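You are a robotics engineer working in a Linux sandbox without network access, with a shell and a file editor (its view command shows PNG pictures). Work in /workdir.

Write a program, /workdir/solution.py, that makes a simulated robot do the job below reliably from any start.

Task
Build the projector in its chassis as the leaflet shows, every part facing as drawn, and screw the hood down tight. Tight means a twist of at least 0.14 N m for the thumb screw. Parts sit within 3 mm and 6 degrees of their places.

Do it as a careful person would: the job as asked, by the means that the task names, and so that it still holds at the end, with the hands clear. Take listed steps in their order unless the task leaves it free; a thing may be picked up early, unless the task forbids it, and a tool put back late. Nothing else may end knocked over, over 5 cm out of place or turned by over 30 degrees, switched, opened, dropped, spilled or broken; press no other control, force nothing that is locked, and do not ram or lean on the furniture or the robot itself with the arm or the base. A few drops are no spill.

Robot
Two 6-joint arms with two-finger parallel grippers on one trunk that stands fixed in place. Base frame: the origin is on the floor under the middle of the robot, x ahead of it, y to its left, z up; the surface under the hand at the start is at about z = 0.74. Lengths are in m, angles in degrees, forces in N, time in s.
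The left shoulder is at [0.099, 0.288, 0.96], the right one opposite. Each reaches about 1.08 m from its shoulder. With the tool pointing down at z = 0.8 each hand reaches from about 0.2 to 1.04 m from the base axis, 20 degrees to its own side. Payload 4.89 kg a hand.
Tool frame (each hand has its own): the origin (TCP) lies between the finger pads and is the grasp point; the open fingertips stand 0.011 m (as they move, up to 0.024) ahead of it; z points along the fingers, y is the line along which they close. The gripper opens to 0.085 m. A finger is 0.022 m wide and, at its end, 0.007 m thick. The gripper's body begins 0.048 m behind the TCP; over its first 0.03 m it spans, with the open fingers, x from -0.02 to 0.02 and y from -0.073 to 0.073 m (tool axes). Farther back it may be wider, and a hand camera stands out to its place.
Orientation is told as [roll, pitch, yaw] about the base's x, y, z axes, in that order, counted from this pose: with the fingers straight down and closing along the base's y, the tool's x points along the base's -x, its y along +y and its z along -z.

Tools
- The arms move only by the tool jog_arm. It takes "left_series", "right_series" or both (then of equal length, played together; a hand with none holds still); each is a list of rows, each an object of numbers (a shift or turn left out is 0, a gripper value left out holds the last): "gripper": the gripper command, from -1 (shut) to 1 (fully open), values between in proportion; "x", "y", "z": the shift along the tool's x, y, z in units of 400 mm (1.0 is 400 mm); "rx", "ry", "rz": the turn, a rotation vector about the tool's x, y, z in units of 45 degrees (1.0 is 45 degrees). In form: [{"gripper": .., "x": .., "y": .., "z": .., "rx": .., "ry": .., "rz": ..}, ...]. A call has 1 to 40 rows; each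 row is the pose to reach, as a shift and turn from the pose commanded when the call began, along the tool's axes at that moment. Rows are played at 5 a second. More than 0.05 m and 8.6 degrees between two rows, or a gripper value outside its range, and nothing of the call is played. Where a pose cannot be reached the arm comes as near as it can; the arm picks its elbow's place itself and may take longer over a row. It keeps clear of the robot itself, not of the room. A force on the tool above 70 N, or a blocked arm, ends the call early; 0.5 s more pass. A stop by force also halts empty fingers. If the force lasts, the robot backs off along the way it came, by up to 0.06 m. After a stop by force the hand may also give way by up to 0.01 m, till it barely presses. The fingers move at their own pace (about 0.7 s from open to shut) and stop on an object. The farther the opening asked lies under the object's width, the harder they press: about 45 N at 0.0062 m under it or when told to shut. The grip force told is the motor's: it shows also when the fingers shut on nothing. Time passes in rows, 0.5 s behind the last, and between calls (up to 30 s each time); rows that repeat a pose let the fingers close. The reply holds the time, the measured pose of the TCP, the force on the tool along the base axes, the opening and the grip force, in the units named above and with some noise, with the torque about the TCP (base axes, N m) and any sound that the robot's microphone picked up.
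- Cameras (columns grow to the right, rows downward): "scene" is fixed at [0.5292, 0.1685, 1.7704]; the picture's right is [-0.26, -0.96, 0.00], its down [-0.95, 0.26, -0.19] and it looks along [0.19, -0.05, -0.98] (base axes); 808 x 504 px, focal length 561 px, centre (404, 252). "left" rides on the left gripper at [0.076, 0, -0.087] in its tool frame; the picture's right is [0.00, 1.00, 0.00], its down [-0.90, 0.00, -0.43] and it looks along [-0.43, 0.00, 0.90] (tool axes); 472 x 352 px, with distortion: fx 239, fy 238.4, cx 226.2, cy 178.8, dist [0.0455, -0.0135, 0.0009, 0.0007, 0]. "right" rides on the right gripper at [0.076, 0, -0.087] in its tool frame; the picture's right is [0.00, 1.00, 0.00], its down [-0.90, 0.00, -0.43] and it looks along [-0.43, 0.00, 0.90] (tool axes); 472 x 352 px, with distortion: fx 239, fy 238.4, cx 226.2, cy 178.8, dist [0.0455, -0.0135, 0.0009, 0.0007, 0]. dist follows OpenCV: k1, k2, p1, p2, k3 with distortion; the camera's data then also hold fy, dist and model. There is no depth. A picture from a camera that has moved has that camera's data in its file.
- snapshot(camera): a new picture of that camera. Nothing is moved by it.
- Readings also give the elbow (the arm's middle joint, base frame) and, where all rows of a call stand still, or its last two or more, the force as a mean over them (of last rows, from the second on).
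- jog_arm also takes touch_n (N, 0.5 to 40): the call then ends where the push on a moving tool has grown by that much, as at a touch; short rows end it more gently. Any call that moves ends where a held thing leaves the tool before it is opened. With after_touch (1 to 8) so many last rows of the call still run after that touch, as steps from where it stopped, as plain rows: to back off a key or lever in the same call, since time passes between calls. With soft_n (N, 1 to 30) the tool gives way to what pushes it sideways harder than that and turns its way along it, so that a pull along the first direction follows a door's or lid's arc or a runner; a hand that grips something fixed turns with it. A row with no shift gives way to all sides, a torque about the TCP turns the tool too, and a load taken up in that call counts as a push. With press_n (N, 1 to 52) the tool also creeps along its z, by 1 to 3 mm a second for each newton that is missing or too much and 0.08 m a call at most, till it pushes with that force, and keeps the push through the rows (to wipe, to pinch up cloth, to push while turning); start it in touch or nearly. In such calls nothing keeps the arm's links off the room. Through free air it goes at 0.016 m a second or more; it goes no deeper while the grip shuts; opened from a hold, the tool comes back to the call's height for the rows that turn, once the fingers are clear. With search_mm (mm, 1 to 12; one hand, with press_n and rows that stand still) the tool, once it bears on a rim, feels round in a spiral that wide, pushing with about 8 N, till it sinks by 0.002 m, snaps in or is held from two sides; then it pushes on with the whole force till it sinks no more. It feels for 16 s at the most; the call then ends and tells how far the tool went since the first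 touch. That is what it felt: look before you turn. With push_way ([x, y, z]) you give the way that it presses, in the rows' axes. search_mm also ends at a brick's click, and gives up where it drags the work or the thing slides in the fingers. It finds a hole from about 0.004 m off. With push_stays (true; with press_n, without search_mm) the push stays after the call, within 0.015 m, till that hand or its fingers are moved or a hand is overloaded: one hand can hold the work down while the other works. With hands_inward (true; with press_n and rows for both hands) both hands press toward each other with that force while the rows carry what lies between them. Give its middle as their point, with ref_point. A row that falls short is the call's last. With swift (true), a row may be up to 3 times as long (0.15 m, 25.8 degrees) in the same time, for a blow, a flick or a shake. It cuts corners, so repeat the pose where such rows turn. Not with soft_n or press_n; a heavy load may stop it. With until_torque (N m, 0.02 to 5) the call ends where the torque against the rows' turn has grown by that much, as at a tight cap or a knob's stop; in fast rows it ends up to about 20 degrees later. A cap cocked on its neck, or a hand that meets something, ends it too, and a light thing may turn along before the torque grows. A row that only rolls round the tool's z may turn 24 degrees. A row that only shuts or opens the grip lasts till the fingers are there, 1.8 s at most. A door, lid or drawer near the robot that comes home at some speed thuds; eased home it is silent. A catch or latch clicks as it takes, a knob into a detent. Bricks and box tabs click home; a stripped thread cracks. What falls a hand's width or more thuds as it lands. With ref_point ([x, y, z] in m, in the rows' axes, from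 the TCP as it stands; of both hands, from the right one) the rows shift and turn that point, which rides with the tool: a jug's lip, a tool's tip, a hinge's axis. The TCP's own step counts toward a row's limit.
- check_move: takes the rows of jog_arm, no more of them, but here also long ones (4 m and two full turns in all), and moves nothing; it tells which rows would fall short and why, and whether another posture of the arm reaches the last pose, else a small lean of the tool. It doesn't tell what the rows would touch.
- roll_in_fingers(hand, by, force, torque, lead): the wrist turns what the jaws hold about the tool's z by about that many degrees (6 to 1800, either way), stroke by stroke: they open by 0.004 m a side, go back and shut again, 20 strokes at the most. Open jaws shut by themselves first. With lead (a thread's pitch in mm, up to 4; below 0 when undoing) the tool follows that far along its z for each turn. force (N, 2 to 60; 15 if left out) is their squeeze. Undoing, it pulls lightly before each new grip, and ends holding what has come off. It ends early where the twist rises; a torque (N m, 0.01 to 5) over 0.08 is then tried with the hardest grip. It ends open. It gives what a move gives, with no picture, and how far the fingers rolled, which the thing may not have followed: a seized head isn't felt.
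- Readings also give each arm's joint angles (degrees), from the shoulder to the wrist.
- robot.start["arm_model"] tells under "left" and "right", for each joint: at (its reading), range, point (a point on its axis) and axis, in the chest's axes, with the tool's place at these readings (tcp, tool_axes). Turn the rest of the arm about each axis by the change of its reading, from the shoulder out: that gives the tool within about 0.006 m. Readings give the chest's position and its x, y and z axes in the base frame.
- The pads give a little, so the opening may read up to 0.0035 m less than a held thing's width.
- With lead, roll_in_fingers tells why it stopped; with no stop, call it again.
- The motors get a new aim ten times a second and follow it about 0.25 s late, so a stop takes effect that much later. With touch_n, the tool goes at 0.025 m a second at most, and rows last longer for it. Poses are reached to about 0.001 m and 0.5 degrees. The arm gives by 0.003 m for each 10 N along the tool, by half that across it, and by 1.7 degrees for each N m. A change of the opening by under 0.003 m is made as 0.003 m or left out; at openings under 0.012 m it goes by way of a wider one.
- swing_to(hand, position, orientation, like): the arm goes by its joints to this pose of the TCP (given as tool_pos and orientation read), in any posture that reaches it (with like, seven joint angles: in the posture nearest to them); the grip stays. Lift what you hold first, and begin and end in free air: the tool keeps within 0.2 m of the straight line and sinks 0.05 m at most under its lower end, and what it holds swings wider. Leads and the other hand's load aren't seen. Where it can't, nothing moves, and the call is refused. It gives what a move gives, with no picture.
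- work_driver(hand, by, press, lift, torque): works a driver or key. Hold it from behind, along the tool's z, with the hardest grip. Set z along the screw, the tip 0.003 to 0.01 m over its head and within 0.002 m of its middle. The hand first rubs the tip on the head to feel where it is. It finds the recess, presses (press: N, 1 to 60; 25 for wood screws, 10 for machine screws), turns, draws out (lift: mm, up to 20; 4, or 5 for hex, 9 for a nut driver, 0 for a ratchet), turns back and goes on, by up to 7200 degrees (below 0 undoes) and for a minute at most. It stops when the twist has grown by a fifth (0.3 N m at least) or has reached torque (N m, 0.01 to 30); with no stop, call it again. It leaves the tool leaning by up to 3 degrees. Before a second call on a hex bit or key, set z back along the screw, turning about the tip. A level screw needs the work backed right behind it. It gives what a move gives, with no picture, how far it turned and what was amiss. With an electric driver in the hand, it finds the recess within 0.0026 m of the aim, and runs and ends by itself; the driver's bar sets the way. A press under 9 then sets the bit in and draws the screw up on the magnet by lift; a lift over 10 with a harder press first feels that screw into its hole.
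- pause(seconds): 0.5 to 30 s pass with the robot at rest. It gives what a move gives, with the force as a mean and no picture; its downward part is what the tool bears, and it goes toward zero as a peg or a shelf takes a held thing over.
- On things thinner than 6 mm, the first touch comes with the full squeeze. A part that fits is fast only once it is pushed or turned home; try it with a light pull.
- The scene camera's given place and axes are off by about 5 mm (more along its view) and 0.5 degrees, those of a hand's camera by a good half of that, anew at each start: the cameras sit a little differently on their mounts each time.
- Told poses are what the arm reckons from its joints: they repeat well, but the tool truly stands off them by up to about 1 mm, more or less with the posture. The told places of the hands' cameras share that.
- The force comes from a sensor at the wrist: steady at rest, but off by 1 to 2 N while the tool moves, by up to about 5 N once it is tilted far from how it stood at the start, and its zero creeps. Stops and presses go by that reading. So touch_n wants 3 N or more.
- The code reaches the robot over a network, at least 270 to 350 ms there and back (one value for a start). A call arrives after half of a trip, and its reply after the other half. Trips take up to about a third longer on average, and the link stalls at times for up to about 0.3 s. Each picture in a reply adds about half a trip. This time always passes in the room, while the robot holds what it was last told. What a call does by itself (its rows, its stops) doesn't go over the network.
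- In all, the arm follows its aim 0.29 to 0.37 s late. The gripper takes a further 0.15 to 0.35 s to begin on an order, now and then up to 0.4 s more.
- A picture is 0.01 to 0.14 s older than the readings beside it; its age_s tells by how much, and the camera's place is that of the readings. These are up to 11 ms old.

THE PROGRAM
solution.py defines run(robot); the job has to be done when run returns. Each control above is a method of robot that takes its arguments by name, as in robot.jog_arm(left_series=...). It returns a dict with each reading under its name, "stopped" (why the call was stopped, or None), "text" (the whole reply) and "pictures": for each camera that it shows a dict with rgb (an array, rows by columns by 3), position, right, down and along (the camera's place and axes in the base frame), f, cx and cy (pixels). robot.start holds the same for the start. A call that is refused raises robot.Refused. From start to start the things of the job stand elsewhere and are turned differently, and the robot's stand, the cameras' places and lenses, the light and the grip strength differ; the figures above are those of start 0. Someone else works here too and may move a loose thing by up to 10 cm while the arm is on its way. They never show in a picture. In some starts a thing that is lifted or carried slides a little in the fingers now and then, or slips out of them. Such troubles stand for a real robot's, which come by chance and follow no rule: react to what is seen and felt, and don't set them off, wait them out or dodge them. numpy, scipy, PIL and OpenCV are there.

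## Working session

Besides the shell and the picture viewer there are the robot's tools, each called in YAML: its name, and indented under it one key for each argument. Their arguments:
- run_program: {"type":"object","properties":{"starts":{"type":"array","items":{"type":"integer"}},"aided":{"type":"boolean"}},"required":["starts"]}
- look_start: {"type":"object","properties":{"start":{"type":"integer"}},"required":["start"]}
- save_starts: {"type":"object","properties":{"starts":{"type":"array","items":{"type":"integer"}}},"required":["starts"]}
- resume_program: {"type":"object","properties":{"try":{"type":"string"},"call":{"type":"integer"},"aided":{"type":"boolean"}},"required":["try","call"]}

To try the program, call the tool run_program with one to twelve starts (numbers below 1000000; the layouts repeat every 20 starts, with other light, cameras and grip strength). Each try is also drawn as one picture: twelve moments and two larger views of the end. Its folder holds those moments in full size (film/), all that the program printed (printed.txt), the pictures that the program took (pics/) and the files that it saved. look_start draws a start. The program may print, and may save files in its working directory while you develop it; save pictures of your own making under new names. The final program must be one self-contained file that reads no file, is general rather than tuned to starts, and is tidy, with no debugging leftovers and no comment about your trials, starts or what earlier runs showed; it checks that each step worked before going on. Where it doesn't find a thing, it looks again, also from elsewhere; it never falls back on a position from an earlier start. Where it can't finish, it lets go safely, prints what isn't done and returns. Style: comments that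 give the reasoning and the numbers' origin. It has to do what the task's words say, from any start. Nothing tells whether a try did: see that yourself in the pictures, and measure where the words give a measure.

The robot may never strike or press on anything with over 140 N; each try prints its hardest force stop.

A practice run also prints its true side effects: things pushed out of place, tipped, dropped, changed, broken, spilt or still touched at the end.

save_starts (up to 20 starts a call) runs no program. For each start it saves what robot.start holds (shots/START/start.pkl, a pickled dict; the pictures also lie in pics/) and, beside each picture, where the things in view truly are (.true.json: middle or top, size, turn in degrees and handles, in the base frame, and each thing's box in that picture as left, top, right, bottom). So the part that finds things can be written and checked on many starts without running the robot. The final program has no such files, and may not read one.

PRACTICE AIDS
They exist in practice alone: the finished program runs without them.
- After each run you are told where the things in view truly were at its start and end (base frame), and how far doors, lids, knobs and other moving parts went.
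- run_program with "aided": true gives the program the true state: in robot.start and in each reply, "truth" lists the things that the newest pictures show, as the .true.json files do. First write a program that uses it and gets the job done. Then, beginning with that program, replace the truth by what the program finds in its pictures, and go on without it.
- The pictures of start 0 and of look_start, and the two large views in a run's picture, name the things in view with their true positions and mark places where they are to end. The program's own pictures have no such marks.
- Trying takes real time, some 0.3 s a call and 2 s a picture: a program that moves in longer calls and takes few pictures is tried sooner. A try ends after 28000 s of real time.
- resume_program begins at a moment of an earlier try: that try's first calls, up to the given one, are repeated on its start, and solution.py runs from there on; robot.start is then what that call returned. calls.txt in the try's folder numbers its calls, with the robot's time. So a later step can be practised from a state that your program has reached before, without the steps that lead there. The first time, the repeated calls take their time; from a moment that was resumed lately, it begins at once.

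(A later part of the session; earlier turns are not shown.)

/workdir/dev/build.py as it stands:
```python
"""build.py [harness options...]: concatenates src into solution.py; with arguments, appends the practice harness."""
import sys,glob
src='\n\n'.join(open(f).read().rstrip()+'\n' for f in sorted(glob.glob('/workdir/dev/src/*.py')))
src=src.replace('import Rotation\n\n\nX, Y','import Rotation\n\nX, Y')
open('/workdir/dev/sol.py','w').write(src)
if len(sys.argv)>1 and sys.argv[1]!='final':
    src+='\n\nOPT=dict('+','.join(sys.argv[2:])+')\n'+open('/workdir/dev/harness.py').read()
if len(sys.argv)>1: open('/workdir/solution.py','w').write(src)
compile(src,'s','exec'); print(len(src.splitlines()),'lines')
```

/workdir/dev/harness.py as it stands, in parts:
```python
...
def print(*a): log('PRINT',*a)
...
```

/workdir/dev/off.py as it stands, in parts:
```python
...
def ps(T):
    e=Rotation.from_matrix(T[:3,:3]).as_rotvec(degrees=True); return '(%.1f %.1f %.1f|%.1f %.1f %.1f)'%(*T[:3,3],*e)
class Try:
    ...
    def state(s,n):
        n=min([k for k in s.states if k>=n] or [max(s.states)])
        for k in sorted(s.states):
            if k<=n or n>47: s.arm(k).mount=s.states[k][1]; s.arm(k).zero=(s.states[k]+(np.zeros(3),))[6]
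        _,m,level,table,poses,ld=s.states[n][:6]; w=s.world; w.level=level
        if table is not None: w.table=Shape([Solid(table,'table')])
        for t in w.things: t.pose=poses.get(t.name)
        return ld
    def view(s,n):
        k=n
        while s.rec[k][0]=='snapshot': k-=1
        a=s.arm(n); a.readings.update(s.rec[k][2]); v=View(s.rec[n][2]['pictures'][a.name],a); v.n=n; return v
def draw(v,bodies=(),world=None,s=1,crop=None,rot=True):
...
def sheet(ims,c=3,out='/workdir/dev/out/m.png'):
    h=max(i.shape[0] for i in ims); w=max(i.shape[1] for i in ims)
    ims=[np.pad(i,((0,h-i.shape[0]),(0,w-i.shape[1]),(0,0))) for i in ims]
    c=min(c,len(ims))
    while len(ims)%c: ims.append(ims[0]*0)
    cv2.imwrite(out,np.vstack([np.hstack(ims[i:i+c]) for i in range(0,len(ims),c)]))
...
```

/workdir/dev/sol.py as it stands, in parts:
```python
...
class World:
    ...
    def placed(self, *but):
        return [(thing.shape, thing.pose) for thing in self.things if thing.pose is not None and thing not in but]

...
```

```bash
cd /workdir; ls runs/024_start98 runs/024_start98/pics | head -80; cat dev/src/60_scout.py
```

```text
runs/024_start98:
calls.txt
film
film.png
log.txt
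pics
printed.txt
rec.pkl
solution.py
states.pkl

runs/024_start98/pics:
000_left.json
000_left.png
000_right.json
000_right.png
000_scene.json
000_scene.png
006_left.json
006_left.png
008_left.json
008_left.png
011_left.json
011_left.png
014_left.json
014_left.png
016_left.json
016_left.png
020_right.json
020_right.png
023_right.json
023_right.png
025_right.json
025_right.png
028_right.json
028_right.png
030_right.json
030_right.png
033_right.json
033_right.png
035_right.json
035_right.png
040_right.json
040_right.png
043_right.json
043_right.png
046_right.json
046_right.png
050_left.json
050_left.png
053_left.json
053_left.png
057_left.json
057_left.png
060_left.json
060_left.png
062_left.json
062_left.png
065_left.json
065_left.png
067_left.json
067_left.png
070_left.json
070_left.png
073_left.json
073_left.png
075_left.json
075_left.png
077_left.json
077_left.png
080_left.json
080_left.png
082_left.json
082_left.png
086_right.json
086_right.png
088_right.json
088_right.png
090_right.json
090_right.png
# ---------------------------------------------------------------------------
# Looking
# ---------------------------------------------------------------------------

HIGH = 1080     # a hand at this height clears the leaflet, the tallest thing on the table
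# Places (x, y, pitch) from which the left hand sees its half of the table; the right one mirrors them.
LOOKOUTS = ((540, 400, 0), (770, 400, 0), (860, 330, -20), (730, 100, -10), (540, 120, 0))

# How far a guessed pose may be off: x, y, z and the turns about them.
ANYHOW = (10, 10, 10, 10, 10, 10)
UPRIGHT = (10, 10, 2, 0.01, 0.01, 10)
WITHIN_PLAY = (2, 2, 0.5, 0.01, 0.01, 1)
ARM_ERROR = (1, 1, 1, 0.01, 0.01, 0.1)


class Scout:
    """Moves the hands about and keeps the world up to date with their cameras."""

    def __init__(self, world):
        self.world = world
        self.arm = world.arms[0]    # the arm at work; the other one waits at its side

    def raised(self, arm, tool):
        """The tool pose, lifted to where the hand can come and go."""
        return moved(tool, max(0, self.world.relief().travel_lack(arm, tool[None])[0] + 0.5) * Z)

    def park(self, arm):
        home = aimed((450, 620 * arm.side, HIGH), -Z, 0)
        if apart(arm.pose, home)[0] > 20:
            arm.follow(route(self.world.relief(), arm, home))

    def travel(self, arm, goal):
        for other in self.world.arms:
            if other is not arm:
                self.park(other)
        self.arm = arm
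        arm.follow(route(self.world.relief(), arm, goal))

    def view(self):
        """A picture from where the hand is. Things that it misses in their places are to be looked for."""
        view = self.arm.view()
        for thing in self.world.loose:
            # A glint can raise a false alarm time and again, so each thing is allowed only a few.
            if thing.pose is not None and thing is not self.arm.load and not thing.state and thing.alarms < 3:
                support = colour_support(view, thing.shape, thing.pose, self.world.bodies(thing))
                if support.area > 0.3 * thing.shape.aspects.area.mean() and support.against > 0.35:
                    thing.state, thing.alarms = MAYBE_MOVED, thing.alarms + 1
        return view

    def view_from(self, arm, tool):
        self.travel(arm, tool)
        arm.open_to(WIDE_OPEN)
        return self.view()

    def look_at(self, thing, frame, earlier=(), distance=None, rival=None):
        """One more view of a thing at that pose, by the arm at work if it gets there."""
        # The fingers end some 120 from the camera, so it can come little nearer than this.
        distance = distance or 150 + 0.7 * thing.shape.radius
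        for arm in sorted(self.world.arms, key=lambda arm: arm is not self.arm):
            tool = viewpoint(self.world, arm, thing, frame, earlier, distance, rival)
            if tool is not None:
                return self.view_from(arm, tool)
        raise Setback(f'no camera gets near the {thing.name}')

    def look_round(self, thing, count, distance=None):
        """So many views of a thing's place, from different sides."""
        views = []
        for _ in range(count):
            views.append(self.look_at(thing, thing.pose, views, distance))
        return views

    def survey(self, scatter=0):
        """Views of the whole table; with scatter, from other places than before."""
        views = []
        for arm, (x, y, pitch) in itertools.product(self.world.arms, LOOKOUTS):
            back, aside, spin = LOT.uniform((0, -scatter, -scatter), scatter)
            place = x - back, y * arm.side + aside, HIGH
            views.append(self.view_from(arm, aimed(place, -pose(turn=pitch * Y)[:3, 2], spin)))
        return views

    def sighting(self, thing, guess, views, doubt=ANYHOW, reaches=FROM_AFAR):
        """The thing fitted to the views near a guess."""
        kind, others = thing.kind, self.world.bodies(thing)
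        frame = fit(kind.shape, guess, views, others, doubt, reaches)
        if kind is SCREW:
            # Its turn about its own axis doesn't show; the grips want its y level.
            frame = frame @ pose(turn=np.degrees(np.arctan2(frame[2, 1], frame[2, 0])) * Z)
        side = frame[:3, :3] @ kind.sides[np.argmax(kind.sides @ frame[2, :3])]
        # What is level as nearly as the pictures can tell, a millimetre at its rim, is taken to be so.
        if angle(side, Z) < np.degrees(1 / kind.shape.radius):
            frame, doubt = moved(frame, turn=turn_onto(side, Z)), UPRIGHT
        return Sighting(kind.shape, fit(kind.shape, frame, views, others, doubt, FROM_NEAR[1:]), views, others)

    def best_of(self, thing, guesses, views, doubt=ANYHOW):
        return max(self.sighting(thing, guess, views, doubt) for guess in guesses)

    def contest(self, thing, found, views, doubt=ANYHOW):
        """The best of a sighting and its flips, and the pose of the next best unless that is clearly worse."""
        kind = thing.kind
        size = np.ptp(kind.shape.corners, axis=0)
        flips = [found.pose @ turn for turn in QUARTER_TURNS
                 if np.abs(np.abs(turn[:3, :3]) @ size - size).max() < 10 and (doubt is ANYHOW or turn[2, 2] > 0.9)]
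        field = [found] + [self.sighting(thing, flip, views, doubt, FROM_NEAR)
                           for flip in unlike(kind, [found.pose] + flips, 24, 1, 30)[1:]]
        scores = np.array([sighting.score for sighting in field])
        # Grain alone changes a score by up to 1 %, which tells for large things.
        lead = max(CLEAR_LEAD, 0.015 * scores.max())
        if thing.pose is not None:
            # What hasn't fallen still has the same side up.
            same = [((sighting.pose @ kind.alike)[:, 2, :3] @ thing.pose[2, :3]).max() > 0.7 for sighting in field]
            scores[same] += (0.2 if thing.tumbled else 3) * lead
        first, *close = (field[i] for i in np.argsort(-scores) if scores[i] > scores.max() - lead)
        return first, close[0].pose if close else None

    def search(self, thing, views, upright, near=None, reach=0):
        """Sightings of a thing within that reach of a pose, or anywhere on the table."""
        corners = self.world.table.corners[:, :2] if near is None else near[None, :2, 3]
        guesses = Search(thing.kind, views, self.world.bodies(thing), self.world.level).best(
            corners.min(axis=0) - reach, corners.max(axis=0) + reach, upright)
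        return [self.sighting(thing, guess, views, UPRIGHT if upright else ANYHOW) for guess in guesses]

    def spot(self, things, views, share):
        """Finds things that stand on the table and show that share of their edges in a survey.

        It surveys again from elsewhere for those still missing. Only the bin may be absent.
        """
        for again in (False, True, True):
            if again:
                views += self.survey(40)
            # Of two things in one colour the larger comes first, lest the smaller be seen in it.
            for thing in sorted(things, key=lambda thing: -thing.shape.radius):
                if thing.pose is None and (sightings := self.search(thing, views, True)):
                    found, _ = self.contest(thing, max(sightings), views, UPRIGHT)
                    if found.likely and found.share > share:
                        thing.pose = found.pose
            missing = [thing.name for thing in things if thing.pose is None and thing is not self.world.bin]
            if not missing:
                return
        raise Setback(f'the {missing[0]} is nowhere to be seen')

    def study(self, thing, guess):
        """Looks at a guess from several sides till the thing's pose is certain, and notes whether it is seated."""
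        views, rival = [self.look_at(thing, guess)], None
        while len(views) < 5:
            views.append(self.look_at(thing, guess, views, rival=rival))
            found = self.sighting(thing, guess, views)
            if not found.sure or thing.tumbled:
                found = max([found] + self.search(thing, views, False, guess, 40))
            if found.score <= 0:
                break
            found, rival = self.contest(thing, found, views)
            # Views that were aimed beside the thing are too poor to settle its pose.
            aimed_well, guess = apart(guess, found.pose)[0] < 25, found.pose
            if found.sure and aimed_well and rival is None:
                thing.tumbled = False
                break
        if not found.sure:
            raise Setback(f'the {thing.name} is not there')
        # Of poses that look alike, the one turned least from the last known is kept.
        known = guess if thing.kind is SCREW else thing.pose
        thing.pose = min(guess @ thing.kind.alike, key=lambda frame: apart(frame, known)[1])
        if apart(thing.pose, thing.holder.pose @ thing.seat)[0] < 10:
            self.refit(thing.holder, views)
        thing.seated = is_seated(thing)

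    def guesses(self, thing):
        """Where a thing may be: where it was, near there, or anywhere on the table."""
        def likeliest(views, *where):
            sightings = self.search(thing, views, True, *where) + self.search(thing, views, False, *where)
            return unlike(thing.kind, [found.pose for found in sorted(sightings)[::-1]], 3, thing.shape.radius, 180)

        if thing.state == ASTRAY:
            drop = self.world.relief(thing).lack(carry(thing.pose, thing.shape.skin), 0, 0)
            thing.pose = moved(thing.pose, min(drop, 0) * Z)
        else:
            yield thing.pose
        with suppress(Setback):
            # A thing is moved by 100 at most, and rolls about as far when it falls.
            yield from likeliest(self.look_round(thing, 3, 280), thing.pose, 160)
        yield from likeliest(self.survey(40))

    def locate(self, thing):
        """Finds a thing exactly, wherever it is now."""
        try:
            for guess in self.guesses(thing):
                with suppress(Setback):
                    return self.study(thing, guess)
            raise Setback(f'the {thing.name} is nowhere to be seen')
        finally:
            thing.state = UNDISTURBED

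    def refit(self, thing, views, doubt=WITHIN_PLAY):
        """Corrects a thing's pose by a millimetre or two, and tells whether the views show it there."""
        others = self.world.bodies(thing)
        frame = fit(thing.shape, thing.pose, views, others, doubt, (5, 2.5, 1.5))
        found = Sighting(thing.shape, frame, views, others)
        if found.likely:
            thing.pose = found.pose
        return found.likely

    def calibrate(self, arm, survey):
        """Learns how an arm's camera sits: only then do views of the jig from near and far agree."""
        world, jig, self.arm = self.world, self.world.jig, arm
        near = self.look_round(jig, 5)
        views = [view for view in survey + near if view.arm is arm]
        for reaches in ((12, 8, 5, 3), (2, 1.5)):
            jig.pose = fit(JIG.shape, jig.pose, views, world.bodies(jig), UPRIGHT, reaches, arm)
            world.level = jig.pose[2, 3]
            world.chassis.pose = self.best_of(world.chassis, jig.pose @ JIG.alike, near, UPRIGHT).pose

    def sort_plates(self, full_rack):
        """Tells by their colours which plate stands in which slot of the rack, and which way round."""
        world = self.world
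        self.arm = world.nearer_arm(full_rack)
        views = self.look_round(full_rack, 3)
        world.rack.pose = self.sighting(full_rack, full_rack.pose, views, UPRIGHT).pose
        plates = [part for part in world.parts if part.kind in (FRESNEL, PANEL, MIRROR, BOARD)]
        slots = [world.rack.pose @ pose((x, 0, RACK_FLOOR)) for x in RACK_SLOTS]
        choices = np.array([[slot @ plate.kind.resting(Z) @ HALF_TURNS[:2] for slot in slots] for plate in plates])
        scores = np.zeros(choices.shape[:3])
        for choice, view in itertools.product(np.ndindex(scores.shape), views):
            support = colour_support(view, plates[choice[0]].shape, choices[choice], world.bodies())
            scores[choice] += support.area * support.votes
        for i, slot in zip(*linear_sum_assignment(-scores.max(axis=2))):
            plates[i].pose = choices[i, slot, scores[i, slot].argmax()]
        world.rack.pose = self.best_of(world.rack, world.rack.pose @ FULL_RACK.alike, views, UPRIGHT).pose

    def take_stock(self):
        """Finds the table and everything on it."""
        world = self.world
        left, right = world.arms
        for arm in world.arms:
            arm.follow([moved(arm.pose, (HIGH - arm.pose[2, 3]) * Z)])
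        views = self.survey()
        points = np.vstack([view.table_points(world.level) for view in views])[:, :2].astype('f4')
        # The cameras' errors make the table seem a little larger than it is.
        middle, size, turn = cv2.minAreaRect(points)
        world.table = Shape([prism(cv2.boxPoints((middle, np.subtract(size, 20), turn)), (-1, 0), 'table')])
        # The hands go lower only when the tall things are known. Few edges fit before the calibration.
        tall = [world.leaflet, world.hood, world.bin]
        self.spot([world.jig, *tall], views, 0.35)
        world.chassis.pose = world.jig.pose
        self.calibrate(right, views)
        seen_by_right = world.jig.pose
        self.calibrate(left, views)
        right.zero = difference(seen_by_right, world.jig.pose)[0]
        for view in views:
            view.correct()
        for thing in tall:
            if thing.pose is not None:
                thing.pose = self.sighting(thing, thing.pose, views, UPRIGHT).pose
        full_rack = Thing('rack', FULL_RACK)
        self.spot([full_rack], views, 0.55)
        self.sort_plates(full_rack)
        self.spot([world.stand, *world.loose], views, 0.65)


def is_seated(thing):
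    """Whether a thing is within the task's 3 mm and 6 degrees of its seat, less the pictures' error."""
    seat = thing.holder.pose @ thing.seat
    off, turn = difference(seat, thing.pose)[0], turn_between(thing.kind, seat, thing.pose)
    if thing.kind is SCREW:
        # A screw leans a little till its thread takes, and sinks as it is turned.
        return np.hypot(*off[:2]) < 2.5 and -THREAD_LENGTH - 2 < off[2] < 2 and turn < 9
    return np.linalg.norm(off) < 2.6 and turn < 5.5
```

```bash
cd /workdir; cat dev/src/30_vision.py
```

```text
# ---------------------------------------------------------------------------
# Finding a known shape in pictures
# ---------------------------------------------------------------------------

def looks(colours):
    """Brightness and two hues as logarithms; the 15 keeps the grain of dark pixels in bounds."""
    mix = np.array([[1 / 3, 0.7, -0.4], [1 / 3, 0, 0.8], [1 / 3, -0.7, -0.4]], 'f4')
    return np.log(np.asarray(colours, 'f4') + 15) @ mix


TINT_LOOKS = looks(TINT_COLOURS)
TINT_PEAK = -np.log(TINT_SCATTER).sum(axis=1)


def tint_of(paint, upness):
    return 2 * paint + (upness < 0.5)


def likelihood(seen, tint):
    """The log density of these looks on that tint, with wide tails for shadows and glints."""
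    off = (seen - TINT_LOOKS[tint]) / TINT_SCATTER[tint]
    return TINT_PEAK[tint] - 4 * np.log1p(np.einsum('...i,...i', off, off) / 5)


def vote(seen, tint, without):
    """From -1 to 1: how much better a pixel is explained by a thing's tint than without the thing.

    Either way it could show something that isn't known yet; hence the lower bounds. A pixel within
    about two scatters of the tint never counts against it, however well it suits the background.
    """
    with_thing = likelihood(seen, tint)
    strangeness = np.clip((TINT_PEAK[tint] - with_thing - 2.5) / 2.5, 0, 1)
    return np.clip((np.maximum(with_thing, 0) - np.maximum(without, 1)) / 3, -strangeness, 1)


class View:
    """A picture of a hand's camera, freed of distortion, colour cast and exposure."""

    def __init__(self, picture, arm):
        self.arm, self.tool, self.hand = arm, arm.pose, gripper(round(arm.gap)).in_view
        axes = Rotation.from_matrix(np.c_[picture['right'], picture['down'], picture['along']])
        self.told = pose(1000 * np.array(picture['position']) + arm.zero, axes.as_rotvec(degrees=True))
        # The told centre counts from the corner of the first pixel, OpenCV from its middle.
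        self.focal, self.centre = picture['f'], np.array([picture['cx'], picture['cy']]) - 0.5
        self.size = np.array(picture['rgb'].shape[1::-1])
        lens, ideal = (np.array([[self.focal, 0, self.centre[0]], [0, fy, self.centre[1]], [0, 0, 1]])
                       for fy in (picture.get('fy', self.focal), self.focal))
        maps = cv2.initUndistortRectifyMap(lens, np.array(picture.get('dist', np.zeros(5))), None, ideal,
                                           tuple(self.size), cv2.CV_32FC1)
        rgb = cv2.remap(picture['rgb'], *maps, cv2.INTER_LANCZOS4, borderMode=cv2.BORDER_REPLICATE)
        bluish = np.linalg.norm((looks(rgb) - TINT_LOOKS[2 * PAINT_NUMBER['table']])[..., 1:], axis=2) < 0.12
        if bluish.mean() > 0.05:
            arm.gain = TINT_COLOURS[2 * PAINT_NUMBER['table']] / np.median(rgb[bluish], axis=0)
        self.rgb = cv2.GaussianBlur((rgb * arm.gain).astype('f4'), (0, 0), 0.5)
        self.looks = looks(self.rgb)

    @property
    def pose(self):
        return self.told @ self.arm.mount

    @property
    def eye(self):
        return self.pose[:3, 3]

    def project(self, points):
        local = carry(inverse(self.pose), points)
        return local[..., :2] / np.maximum(local[..., 2:], 1) * self.focal + self.centre

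    def rays(self, pixels):
        return unit(np.c_[(pixels - self.centre) / self.focal, np.ones(len(pixels))]) @ self.pose[:3, :3].T

    def cast(self, pixels, bodies):
        return cast(self.eye, self.rays(pixels), bodies + [(self.hand, self.tool)])

    def at(self, layer, pixels):
        """A picture-sized array's values at these pixels, or at the border nearest to them."""
        column, row = np.moveaxis(np.clip(pixels + 0.5, 0, self.size - 1).astype(int), -1, 0)
        return layer[row, column]

    def grid(self):
        """The middles of the picture's blocks of 2 x 2 pixels."""
        return np.stack(np.meshgrid(*(np.arange(0.5, n, 2) for n in self.size)), axis=-1).reshape(-1, 2)

    def spread(self, values):
        """Values for `grid` as a picture-sized array."""
        return values.reshape(-1, (self.size[0] + 1) // 2).repeat(2, axis=0).repeat(2, axis=1)

    @cached_property
    def clear(self):
        """How far each pixel sees before the hand, with a margin, is in the way; 0 at the border."""
        clear = cv2.erode(self.spread(self.cast(self.grid(), []).distance).astype('f4'), np.ones((9, 9)))
        clear[:6] = clear[-6:] = clear[:, :10] = clear[:, -12:] = 0
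        return clear

    def correct(self):
        """Brings a view from before its arm's calibration up to date."""
        self.told, self.tool = moved(self.told, self.arm.zero), moved(self.tool, self.arm.zero)
        vars(self).pop('clear', None)

    def table_points(self, level):
        """Places at that level where the picture shows a patch of bare table."""
        bare = likelihood(self.looks, 2 * PAINT_NUMBER['table']) > 4
        rows, columns = np.nonzero(cv2.morphologyEx(bare.astype('u1'), cv2.MORPH_OPEN, np.ones((15, 15))))
        rays = self.rays(np.c_[columns, rows][::7])
        rays = rays[rays[:, 2] < -0.6]
        return self.eye + rays * (level - self.eye[2]) / rays[:, 2:]


class Outline:
    """The edges of a shape that a view should show, with the step of colour across each."""

    def __init__(self, view, shape, frame, others):
        self.view, self.shape = view, shape
        edges = shape.edges
        points = carry(frame, edges.points)
        distance = np.linalg.norm(view.eye - points, axis=1)
        facing = np.einsum('nkj,nj->nk', edges.normals @ frame[:3, :3].T, view.eye - points) > 0
        self.index = np.flatnonzero(np.where(edges.crease, facing.any(axis=1), facing.sum(axis=1) == 1)
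                                    & (view.at(view.clear, view.project(points)) > distance))
        _, pixels, across, _ = self.drawn(frame)
        samples = np.vstack([pixels, pixels + 0.6 * across, pixels - 0.6 * across])
        hits = view.cast(samples, [(shape, frame)] + others)
        up = np.clip(hits.normal[:, 2:], 0, 1)
        colours = up * TINT_COLOURS[2 * hits.paint] + (1 - up) * TINT_COLOURS[2 * hits.paint + 1]
        on, ahead, behind = np.split(hits.distance, 3)
        _, colour_ahead, colour_behind = np.split(colours, 3)
        # Whatever lies beyond an edge is a little in its shade.
        step = (colour_ahead * np.where(ahead > behind + 3, 0.8, 1)[:, None]
                - colour_behind * np.where(behind > ahead + 3, 0.8, 1)[:, None])
        # A face that is seen at under 4 degrees is too narrow to show its colour.
        grazed = np.abs(np.sum(hits.normal * view.rays(samples), axis=1)) < 0.07
        known = ((hits.paint != UNKNOWN) & ~grazed).reshape(3, -1)[1:].all(axis=0)
        shows = known & (on > distance[self.index] - 0.3) & (np.linalg.norm(step, axis=1) > 15)
        self.index, self.step = self.index[shows], step[shows]

    def drawn(self, frame):
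        """The edge points, their pixels, the direction across the edge there, and its length in pixels."""
        edges = self.shape.edges
        points = carry(frame, edges.points[self.index])
        pixels = self.view.project(points)
        along = self.view.project(points + 0.1 * edges.tangents[self.index] @ frame[:3, :3].T) - pixels
        return (points, pixels, unit(along)[:, ::-1] * (1, -1),
                10 * self.shape.spacing * np.linalg.norm(along, axis=1))

    def find(self, pixels, across, reach):
        """How many pixels off the expected step really lies, and how plain it is (0 to 1)."""
        offsets = np.arange(-reach - 1, reach + 1.1, 0.5)
        line = pixels[:, None] + offsets[:, None] * across[:, None]
        beside = across[:, None, ::-1] * (1, -1)
        profile = np.mean([cv2.remap(self.view.rgb, (line + k * beside).astype('f4'), None, cv2.INTER_CUBIC)
                           for k in (-1, 0, 1)], axis=0)
        slope = np.einsum('nsc,nc->ns', profile[:, 2:] - profile[:, :-2], unit(self.step))
        before, here, after, offsets = slope[:, :-2], slope[:, 1:-1], slope[:, 2:], offsets[2:-2]
        # Grain alone gives slopes of up to 3 levels a pixel.
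        merit = np.where((here >= before) & (here > after) & (here > 3),
                         np.sqrt(np.abs(here)) * np.exp(-(offsets / reach) ** 2), 0)
        best = np.arange(len(merit)), merit.argmax(axis=1)
        before, here, after = before[best], here[best], after[best]
        # A parabola through three samples gives the fraction of a pixel.
        offset = offsets[best[1]] + 0.25 * (before - after) / np.minimum(before - 2 * here + after, -1e-6)
        found = merit[best] > 0
        return np.where(found, offset, reach), np.where(found, np.clip(here / 20, 0, 1), 0)


# How many pixels off an edge is sought, round by round: after a guess by colour, and after an earlier fit.
FROM_AFAR, FROM_NEAR = (8, 4, 2), (3, 1.5)


def fit(shape, guess, views, others, doubt, reaches=FROM_NEAR, mount_of=None):
    """The pose near a guess at which the shape's edges lie on those of the pictures.

    `doubt` is how far the guess may be off in x, y, z and in the turns about them. Edges are
    sought within each of `reaches` (pixels) in turn. With `mount_of`, the way that arm's camera
    sits on its hand is corrected along with the pose.
    """
    frame = guess
    stiffness = np.r_[doubt, np.full(6, 3 if mount_of else 1e-6)] ** -2.0
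    for reach in reaches:
        outlines = [o for o in (Outline(view, shape, frame, others) for view in views) if len(o.index)]
        for _ in range(3):
            normal = np.diag(stiffness)
            pull = -stiffness * np.concatenate([*difference(guess, frame), np.zeros(6)])
            for outline in outlines:
                camera = outline.view.pose
                points, pixels, across, length = outline.drawn(frame)
                offset, plain = outline.find(pixels, across, reach)
                local = carry(inverse(camera), points)
                in_camera = (np.c_[across, -np.sum(across * local[:, :2], axis=1) / local[:, 2]]
                             * outline.view.focal / local[:, 2:])
                in_base = in_camera @ camera[:3, :3].T
                slopes = np.c_[in_base, np.radians(np.cross(points - frame[:3, 3], in_base)),
                               -in_camera, -np.radians(np.cross(local, in_camera))]
                # Neighbouring pixels err together: eight of them count as one measurement.
                weight = plain * length / 8 / (1 + (3 * offset / reach) ** 2)
                normal += slopes.T @ (slopes * weight[:, None])
                pull += slopes.T @ (weight * offset)
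            step = np.linalg.solve(normal, pull)
            frame = moved(frame, step[:3], step[3:6])
            if mount_of:
                mount_of.mount = mount_of.mount @ pose(step[6:9], step[9:])
    return frame


Support = namedtuple('Support', 'area votes against')


def colour_support(view, shape, frame, others):
    """The area of a shape that a view should show, the mean vote there, and the share of votes against."""
    corners = np.clip(view.project(carry(frame, shape.corners)), 0, view.size - 1)
    low, high = corners.min(axis=0), corners.max(axis=0)
    pixels = np.stack(np.meshgrid(*np.linspace(low, high, 50).T), axis=-1).reshape(-1, 2)
    own = cast(view.eye, view.rays(pixels), [(shape, frame)])
    covered = own.distance < view.at(view.clear, pixels)
    pixels, own = pixels[covered], Hits(*(column[covered] for column in own))
    rest = view.cast(pixels, others)
    shows = own.distance < rest.distance + 2
    if not shows.any():
        return Support(0, 0, 0)
    seen = view.at(view.looks, pixels)
    without = likelihood(seen, tint_of(rest.paint, rest.normal[:, 2]))
    votes = vote(seen, tint_of(own.paint, own.normal[:, 2]), without)
    # A mirror explains any colour a little, so only a plain match with its back outvotes it.
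    votes = np.where(own.paint == UNKNOWN, 0.3, votes)[shows]
    depth = own.distance[shows] * (view.rays(pixels[shows]) @ view.pose[:3, 2])
    area = np.prod((high - low) / 49) * np.sum((depth / view.focal) ** 2)
    return Support(area, votes.mean(), np.mean(votes < -0.5))


def edge_support(view, shape, frame, others):
    """The length of a shape's edges that a view should show, and the share of it that does."""
    outline = Outline(view, shape, frame, others)
    if not len(outline.index):
        return 0, 0
    _, pixels, across, length = outline.drawn(frame)
    offset, _ = outline.find(pixels, across, 3)
    # Faint edges may get lost in a blurred picture, so they weigh less.
    weight = length * np.minimum(np.linalg.norm(outline.step, axis=1) / 60, 1)
    millimetres = np.linalg.norm(view.eye - frame[:3, 3]) / view.focal
    return weight.sum() * millimetres, np.average(1 / (1 + (offset / 1.2) ** 4), weights=weight + 1e-9)


# A sighting's score is in square millimetres of what matches.
CLEAR_LEAD = 150    # about what the lamp's diode or a board's chip adds to it
LEAST = 200         # for each view: half of what a screw, the smallest thing, shows


class Sighting:
    """How well some views bear out that a shape has a certain pose."""

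    def __init__(self, shape, frame, views, others):
        self.pose = frame
        area, votes, length, share = np.array([(*colour_support(view, shape, frame, others)[:2],
                                                *edge_support(view, shape, frame, others)) for view in views]).T
        # An edge counts like a strip of colour 4 mm wide, for or against.
        self.score = area @ votes + 4 * length @ (2 * share - 1)
        self.votes, self.share = area @ votes / max(area.sum(), 1), length @ share / max(length.sum(), 1)
        self.worst = share[length >= 0.4 * length.max()].min()
        # By chance about a third of the edges find a match; in the right pose only shade and glints hide some.
        self.likely = self.votes > 0.1 and self.share > 0.35
        self.sure = self.votes > 0 and self.share > 0.65 and self.worst > 0.45 and self.score > LEAST * len(views)

    def __lt__(self, other):
        return self.score < other.score


class Search:
    """Rough poses of a thing by colour alone: many are drawn by lot, the best climb to their peaks."""

    def __init__(self, kind, views, others, level):
        self.kind, self.views, self.level = kind, views, level
        self.backdrops = []
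        for view in views:
            hits = view.cast(view.grid(), others)
            explained = likelihood(view.looks, view.spread(tint_of(hits.paint, hits.normal[:, 2])))
            # Beyond the table any colour may turn up, so nothing there counts as a sign.
            free = view.spread(np.where(hits.paint == UNKNOWN, 0, hits.distance + 3))
            self.backdrops.append((explained, np.minimum(free, view.clear)))

    def scores(self, frames, points=ASPECT_POINTS, least=-1):
        """The sum of the votes over the area that the thing would cover, none counted under `least`."""
        aspects = self.kind.shape.aspects
        total = np.zeros(len(frames))
        for view, (explained, free) in zip(self.views, self.backdrops):
            towards = np.einsum('ni,nij->nj', unit(view.eye - frames[:, :3, 3]), frames[:, :3, :3])
            aspect = SIGHT_LINES.query(towards)[1]
            places = carry_each(frames, aspects.points[aspect, :points])
            pixels = view.project(places)
            upness = np.einsum('npj,nj->np', aspects.normals[aspect, :points], frames[:, 2, :3])
            paints = aspects.paints[aspect, :points]
            shows = np.linalg.norm(places - view.eye, axis=2) < view.at(free, pixels)
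            votes = vote(view.at(view.looks, pixels), tint_of(paints, upness), view.at(explained, pixels))
            total += aspects.area[aspect] * np.mean(np.maximum(votes, least) * shows * (paints != UNKNOWN), axis=1)
        return total

    def draw(self, places, upright):
        """A pose over each place: resting on the table or, unless upright, maybe on something or askew."""
        count = len(places)
        rests = np.array([self.kind.resting(side) for side in self.kind.sides[:1 if upright else None]])
        frames = (pose(np.c_[places[:, :2], np.full(count, self.level)], np.outer(LOT.uniform(0, 360, count), Z))
                  @ LOT.choice(rests, count))
        if upright:
            return frames
        raised = LOT.random((count, 1)) < 0.5
        return self.above_table(moved(frames, raised * LOT.uniform(0, 60, (count, 1)) * Z,
                                      raised * LOT.normal(0, 15, (count, 3))))

    def above_table(self, frames):
        lowest = (frames[:, 2, :3] @ self.kind.shape.corners.T).min(axis=1)
        frames[:, 2, 3] = np.maximum(frames[:, 2, 3], self.level - lowest)
        return frames

    def climb(self, place, upright):
        """The best poses near a place, bred from many that are drawn there."""
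        radius = self.kind.shape.radius
        frames = self.draw(place + LOT.normal(0, radius / 5, (400, 2)), upright)
        # A rough fit tells little about the turn, so those that climb are all turned differently.
        frames = np.array(unlike(self.kind, frames[np.argsort(-self.scores(frames, 32, -0.6))], 14, radius / 2, 22))
        freedom = np.array([[1, 1, 0], [0, 0, 1]]) if upright else np.ones((2, 3))
        for size in np.geomspace(0.25, 0.04, 8 if upright else 14):
            steps = LOT.normal(0, size, (len(frames), 8, 2, 3)) * freedom * [[0.5 * radius], [45]]
            steps[:, 0] = 0
            steps = steps.reshape(-1, 2, 3)
            brood = self.above_table(moved(frames.repeat(8, axis=0), steps[:, 0], steps[:, 1]))
            scores = self.scores(brood).reshape(-1, 8)
            frames = brood[8 * np.arange(len(frames)) + scores.argmax(axis=1)]
        # Where colour can hardly choose, as between the headings of a blurred screw, the edges have to.
        peaks = scores.max(axis=1)
        count = max(3, np.sum(peaks > 0.85 * peaks.max()))
        return unlike(self.kind, frames[np.argsort(-peaks)], count, radius / 6, 20)

    def best(self, low, high, upright):
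        """Likely poses between two corners on the table."""
        radius = self.kind.shape.radius
        count = int(np.clip(20 * np.prod(high - low) / radius ** 2, 2000, 30000))
        frames = self.draw(LOT.uniform(low, high, (count, 2)), upright)
        # A pose drawn by lot fits only in part, so at first its misses count little against it.
        frames = frames[np.argsort(-self.scores(frames, 16, -0.15))[:count // 20]]
        # The smaller a thing, the more places pass for it.
        places = unlike(self.kind, frames, max(2, 400 // radius), 0.7 * radius, 180)
        frames = np.array([frame for place in places for frame in self.climb(place[:2, 3], upright)])
        scores = self.scores(frames)
        return frames[scores > max(0, 0.15 * scores.max())]


def turn_between(kind, one, other):
    """The angle between two poses of a thing, as far as it can be told."""
    cosines = (np.einsum('ij,nij->n', other[:3, :3], one[:3, :3] @ kind.alike[:, :3, :3]) - 1) / 2
    return np.degrees(np.arccos(np.clip(cosines.max(), -1, 1)))


def unlike(kind, frames, count, distance, turn):
    """The first so many poses that differ from each other by at least that distance or turn."""
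    kept = []
    for frame in frames:
        if len(kept) < count and all(np.linalg.norm(frame[:3, 3] - other[:3, 3]) > distance
                                     or turn_between(kind, frame, other) > turn for other in kept):
            kept.append(frame)
    return kept
```

View /workdir/runs/024_start98/pics/000_scene.png

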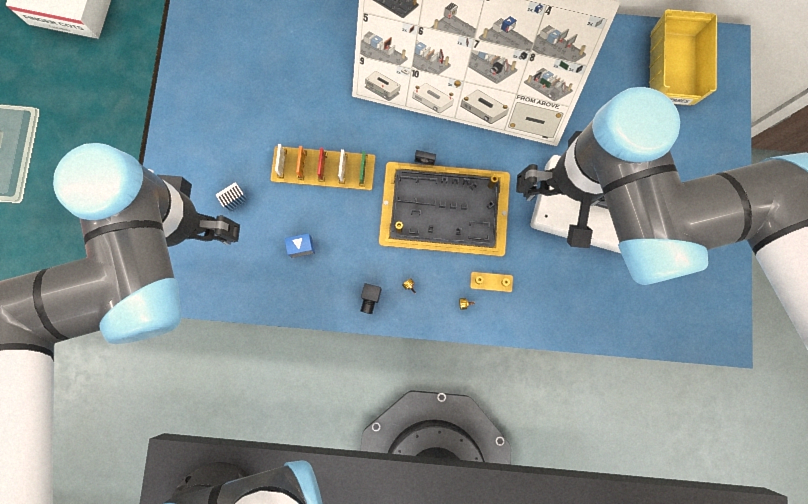

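```bash
cd /workdir/dev; cat s3.py; cat off.py; cat replay.py
```

```text
"""Benchmark: screws only, in the survey views of recorded tries. s3.py SEEDS RUNS"""
from off import *
import time
from multiprocessing import Pool
def one(run):
    t=Try(run); ks=sorted(t.states); w=t.world
    t.state(min(k for k in ks if t.states[k][4].get('second thumb screw') is not None)); views=[t.view(n) for n in ks[:10]]; out=[]
    for th in w.screws:
        T=th.pose; S=Search(SCREW,views,w.bodies(th),w.level); ok=0
        for seed in range(int(sys.argv[1])):
            g=S.climb(T[:2,3]+LOT.normal(0,3,2),True); f=max(t.scout.sighting(th,x,views,UPRIGHT) for x in g)
            ok+=apart(f.pose,T)[0]<3 and angle(f.pose[:3,2],T[:3,2])<15
        out.append(ok)
    return run[-11:],out
if __name__=='__main__':
    runs=[d for a in sys.argv[2:] for d in sorted(glob.glob('/workdir/runs/'+a+'*'))]
    R=Pool(2).map(one,runs,1); n=int(sys.argv[1]); print([(r,list(map(int,o))) for r,o in R if min(o)<n],'total',sum(sum(o) for r,o in R),'of',2*n*len(R))
"""Offline access to recorded tries."""
import sys,pickle,subprocess,glob
subprocess.run(['python','/workdir/dev/build.py'],capture_output=True)
sys.path.insert(0,'/workdir/dev')
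from sol import *
import sol
np.set_printoptions(suppress=True,linewidth=170,precision=2)
def load(path):
    out=[]
    with open(path,'rb') as f:
        while True:
            try: out.append(pickle.load(f))
            except Exception: return out
def ps(T):
    e=Rotation.from_matrix(T[:3,:3]).as_rotvec(degrees=True); return '(%.1f %.1f %.1f|%.1f %.1f %.1f)'%(*T[:3,3],*e)
class Try:
    def __init__(s,d):
        if not d.startswith('/'): d=glob.glob('/workdir/runs/*'+d.replace(':','_start'))[0]
        s.dir=d; s.rec=load(d+'/rec.pkl'); s.states={x[0]:x for x in load(d+'/states.pkl')}; s.start=s.rec[0][2]; s.world=World(s); s.scout=Scout(s.world)
        s.named={t.name:t for t in s.world.things}
    def thing(s,n): return [t for t in s.world.things if n in t.name][0]
    def arm(s,n): return s.world.arms[s.rec[n][1]['camera']=='right']
    def state(s,n):
        n=min([k for k in s.states if k>=n] or [max(s.states)])
        for k in sorted(s.states):
            if k<=n or n>47: s.arm(k).mount=s.states[k][1]; s.arm(k).zero=(s.states[k]+(np.zeros(3),))[6]
        _,m,level,table,poses,ld=s.states[n][:6]; w=s.world; w.level=level
        if table is not None: w.table=Shape([Solid(table,'table')])
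        for t in w.things: t.pose=poses.get(t.name)
        return ld
    def view(s,n):
        k=n
        while s.rec[k][0]=='snapshot': k-=1
        a=s.arm(n); a.readings.update(s.rec[k][2]); v=View(s.rec[n][2]['pictures'][a.name],a); v.n=n; return v
def draw(v,bodies=(),world=None,s=1,crop=None,rot=True):
    x0,y0,x1,y1=crop or (0,0,*v.size)
    im=cv2.resize(v.rgb[y0:y1,x0:x1,::-1].clip(0,255).astype('u1'),None,fx=s,fy=s,interpolation=cv2.INTER_CUBIC); im=(255*(im/255.)**0.8).astype('u1')
    for sh,T in bodies:
        o=Outline(v,sh,T,[b for b in bodies if b[1] is not T or b[0] is not sh]+([(world.table,pose(world.level*Z))] if world and world.table else []))
        if not len(o.index): continue
        _,px,ac,_=o.drawn(T); off,_=o.find(px,ac,3)
        for p,f in zip(px,off): cv2.circle(im,tuple(np.rint(((p-(x0,y0)+.5)*s-.5)*4).astype(int).tolist()),2,(0,255,0) if abs(f)<1.2 else (0,0,255),-1,cv2.LINE_AA,2)
    if rot: im=im[::-1,::-1].copy()
    cv2.putText(im,str(getattr(v,'n','')),(3,14),0,0.5,(0,255,255),1); return im
def sheet(ims,c=3,out='/workdir/dev/out/m.png'):
    h=max(i.shape[0] for i in ims); w=max(i.shape[1] for i in ims)
    ims=[np.pad(i,((0,h-i.shape[0]),(0,w-i.shape[1]),(0,0))) for i in ims]
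    c=min(c,len(ims))
    while len(ims)%c: ims.append(ims[0]*0)
    cv2.imwrite(out,np.vstack([np.hstack(ims[i:i+c]) for i in range(0,len(ims),c)]))
if __name__=='__main__':
    # off.py RUN n1,n2.. [thing to zoom on|-] [state n] [plain]
    t=Try(sys.argv[1]); ims=[]; zoom=sys.argv[3] if len(sys.argv)>3 and sys.argv[3]!='-' else None
    for n in map(int,sys.argv[2].split(',')):
        n=max(k for k in t.states if k<=n)
        t.state(min(k for k in t.states if k>=int(sys.argv[4])) if len(sys.argv)>4 and sys.argv[4]!='-' else n); v=t.view(n); b=[] if 'plain' in sys.argv else t.world.placed()
        if zoom:
            c=np.clip(v.project(t.thing(zoom).pose[:3,3]),80,v.size-80).astype(int); ims.append(draw(v,b,t.world,2.2,(*(c-80),*(c+80))))
        else: ims.append(draw(v,b,t.world))
    sheet(ims,4 if zoom else 3)
"""replay.py RUNDIR [opts]: runs the current source against a recorded try, as long as the calls are of the same sort."""
import sys,pickle,os,subprocess
subprocess.run(['python','/workdir/dev/build.py'],capture_output=True)
def load(path):
    out=[]
    with open(path,'rb') as f:
        while True:
            try: out.append(pickle.load(f))
            except Exception: return out
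G={'__name__':'sol'}
def make(opts): exec(compile(open('/workdir/dev/sol.py').read()+f'\n\nOPT=dict({opts})\n'+open('/workdir/dev/harness.py').read(),'/workdir/dev/sol.py','exec'),G)
class Fake:
    class Refused(Exception): pass
    def __init__(s,rec): s.rec=rec; s.i=0; s.start=rec[0][2]
    def __getattr__(s,name):
        def call(**kw):
            s.i+=1
            if s.i>=len(s.rec) or s.rec[s.i][0]!=name: G['log']('DIVERGED at',s.i,name); raise G['Done']
            return s.rec[s.i][2]
        return call
if __name__=='__main__':
    make(','.join(["rec=0","log='/dev/stdout'"]+sys.argv[2:])); G['run'](Fake(load(sys.argv[1]+'/rec.pkl')))
```

```bash
cd /workdir/dev; export OMP_NUM_THREADS=1; cat > t98.py <<'E'
from off import *
t=Try('024:98'); ks=sorted(t.states); print(ks)
t.state(96); w=t.world
views=[t.view(n) for n in ks[:10]]
sheet([draw(v,w.placed(),w) for v in views[:6]],3)
for th in w.things: print(th.name, None if th.pose is None else ps(th.pose))
print([ (x['name'],x.get('middle'),x.get('turn')) for x in t.start['truth']] if isinstance(t.start.get('truth'),list) else t.start.get('truth'))
E
python t98.py 2>&1 | cut -c1-1500; W=220 ./lg 024:98 0 30 | cut -c1-230 | head -20
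```

```text
[5, 7, 9, 11, 13, 16, 18, 20, 22, 24, 26, 28, 31, 33, 35, 38, 40, 43, 45, 47, 49, 51, 53, 55, 57, 59, 61, 63, 66, 68, 70, 72, 74, 77, 79, 81, 83, 85, 88, 90, 92, 94, 96]
jig (630.2 69.4 739.8|0.0 0.0 -89.9)
chassis (630.3 69.4 740.0|0.0 0.0 -89.9)
rack (690.1 314.3 740.3|0.0 0.0 -90.0)
leaflet (923.6 43.8 742.9|-0.0 -0.0 -102.6)
stand (495.0 -30.8 740.7|0.0 0.0 -90.0)
bin (967.0 -367.2 748.3|0.0 -0.0 -0.1)
lamp None
funnel (528.8 338.5 761.5|0.0 0.0 -163.0)
first fresnel lens (690.0 394.3 766.8|0.0 0.0 -90.0)
second fresnel lens (690.1 274.3 766.8|0.0 0.0 -90.0)
picture panel (690.1 354.3 766.8|0.0 0.0 -90.0)
mirror (690.1 314.3 766.8|0.0 0.0 -90.0)
lens unit (451.6 195.0 760.9|0.0 0.0 -99.2)
board (690.2 234.3 764.8|0.0 0.0 -90.0)
fan (723.0 116.4 759.8|-0.0 0.0 -8.3)
hood (655.8 -210.4 765.2|-0.0 -0.0 78.8)
first thumb screw (475.9 127.5 750.9|-103.9 -38.1 -103.9)
second thumb screw (447.4 21.5 750.6|-60.3 -74.6 -60.3)
[('finned lamp block', None, None), ('blue light funnel', None, None), ('fresnel lens', None, None), ('picture panel', None, None), ('fresnel lens', None, None), ('fold mirror', None, None), ('lens unit', None, None), ('cooling fan', None, None), ('driver board', None, None), ('projector hood', None, None), ('thumb screw', None, None), ('thumb screw', None, None), ('projector chassis', None, None), ('projector leaflet', None, None)]
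24 seen leaflet 10 r (929.5 44.6 741.6|0 0 -102.8) s417086 v0.93 e0.37 w0.10 UNSURE ERR(25.5 -5.4 .6 yaw -4)
24 seen jig 10 r (635.8 71.2 740.3|0 0 -90.1) s161937 v0.83 e0.55 w0.41 UNSURE 
24 seen hood 10 r (655.6 -210.1 769.1|0 0 78.9) s145515 v0.99 e0.72 w0.50 ERR(-.4 -.1 4 yaw -0)
24 seen bin 10 r (979.9 -373.2 740.1|0 0 .8) s59418 v0.91 e0.41 w0.08 UNSURE 
```

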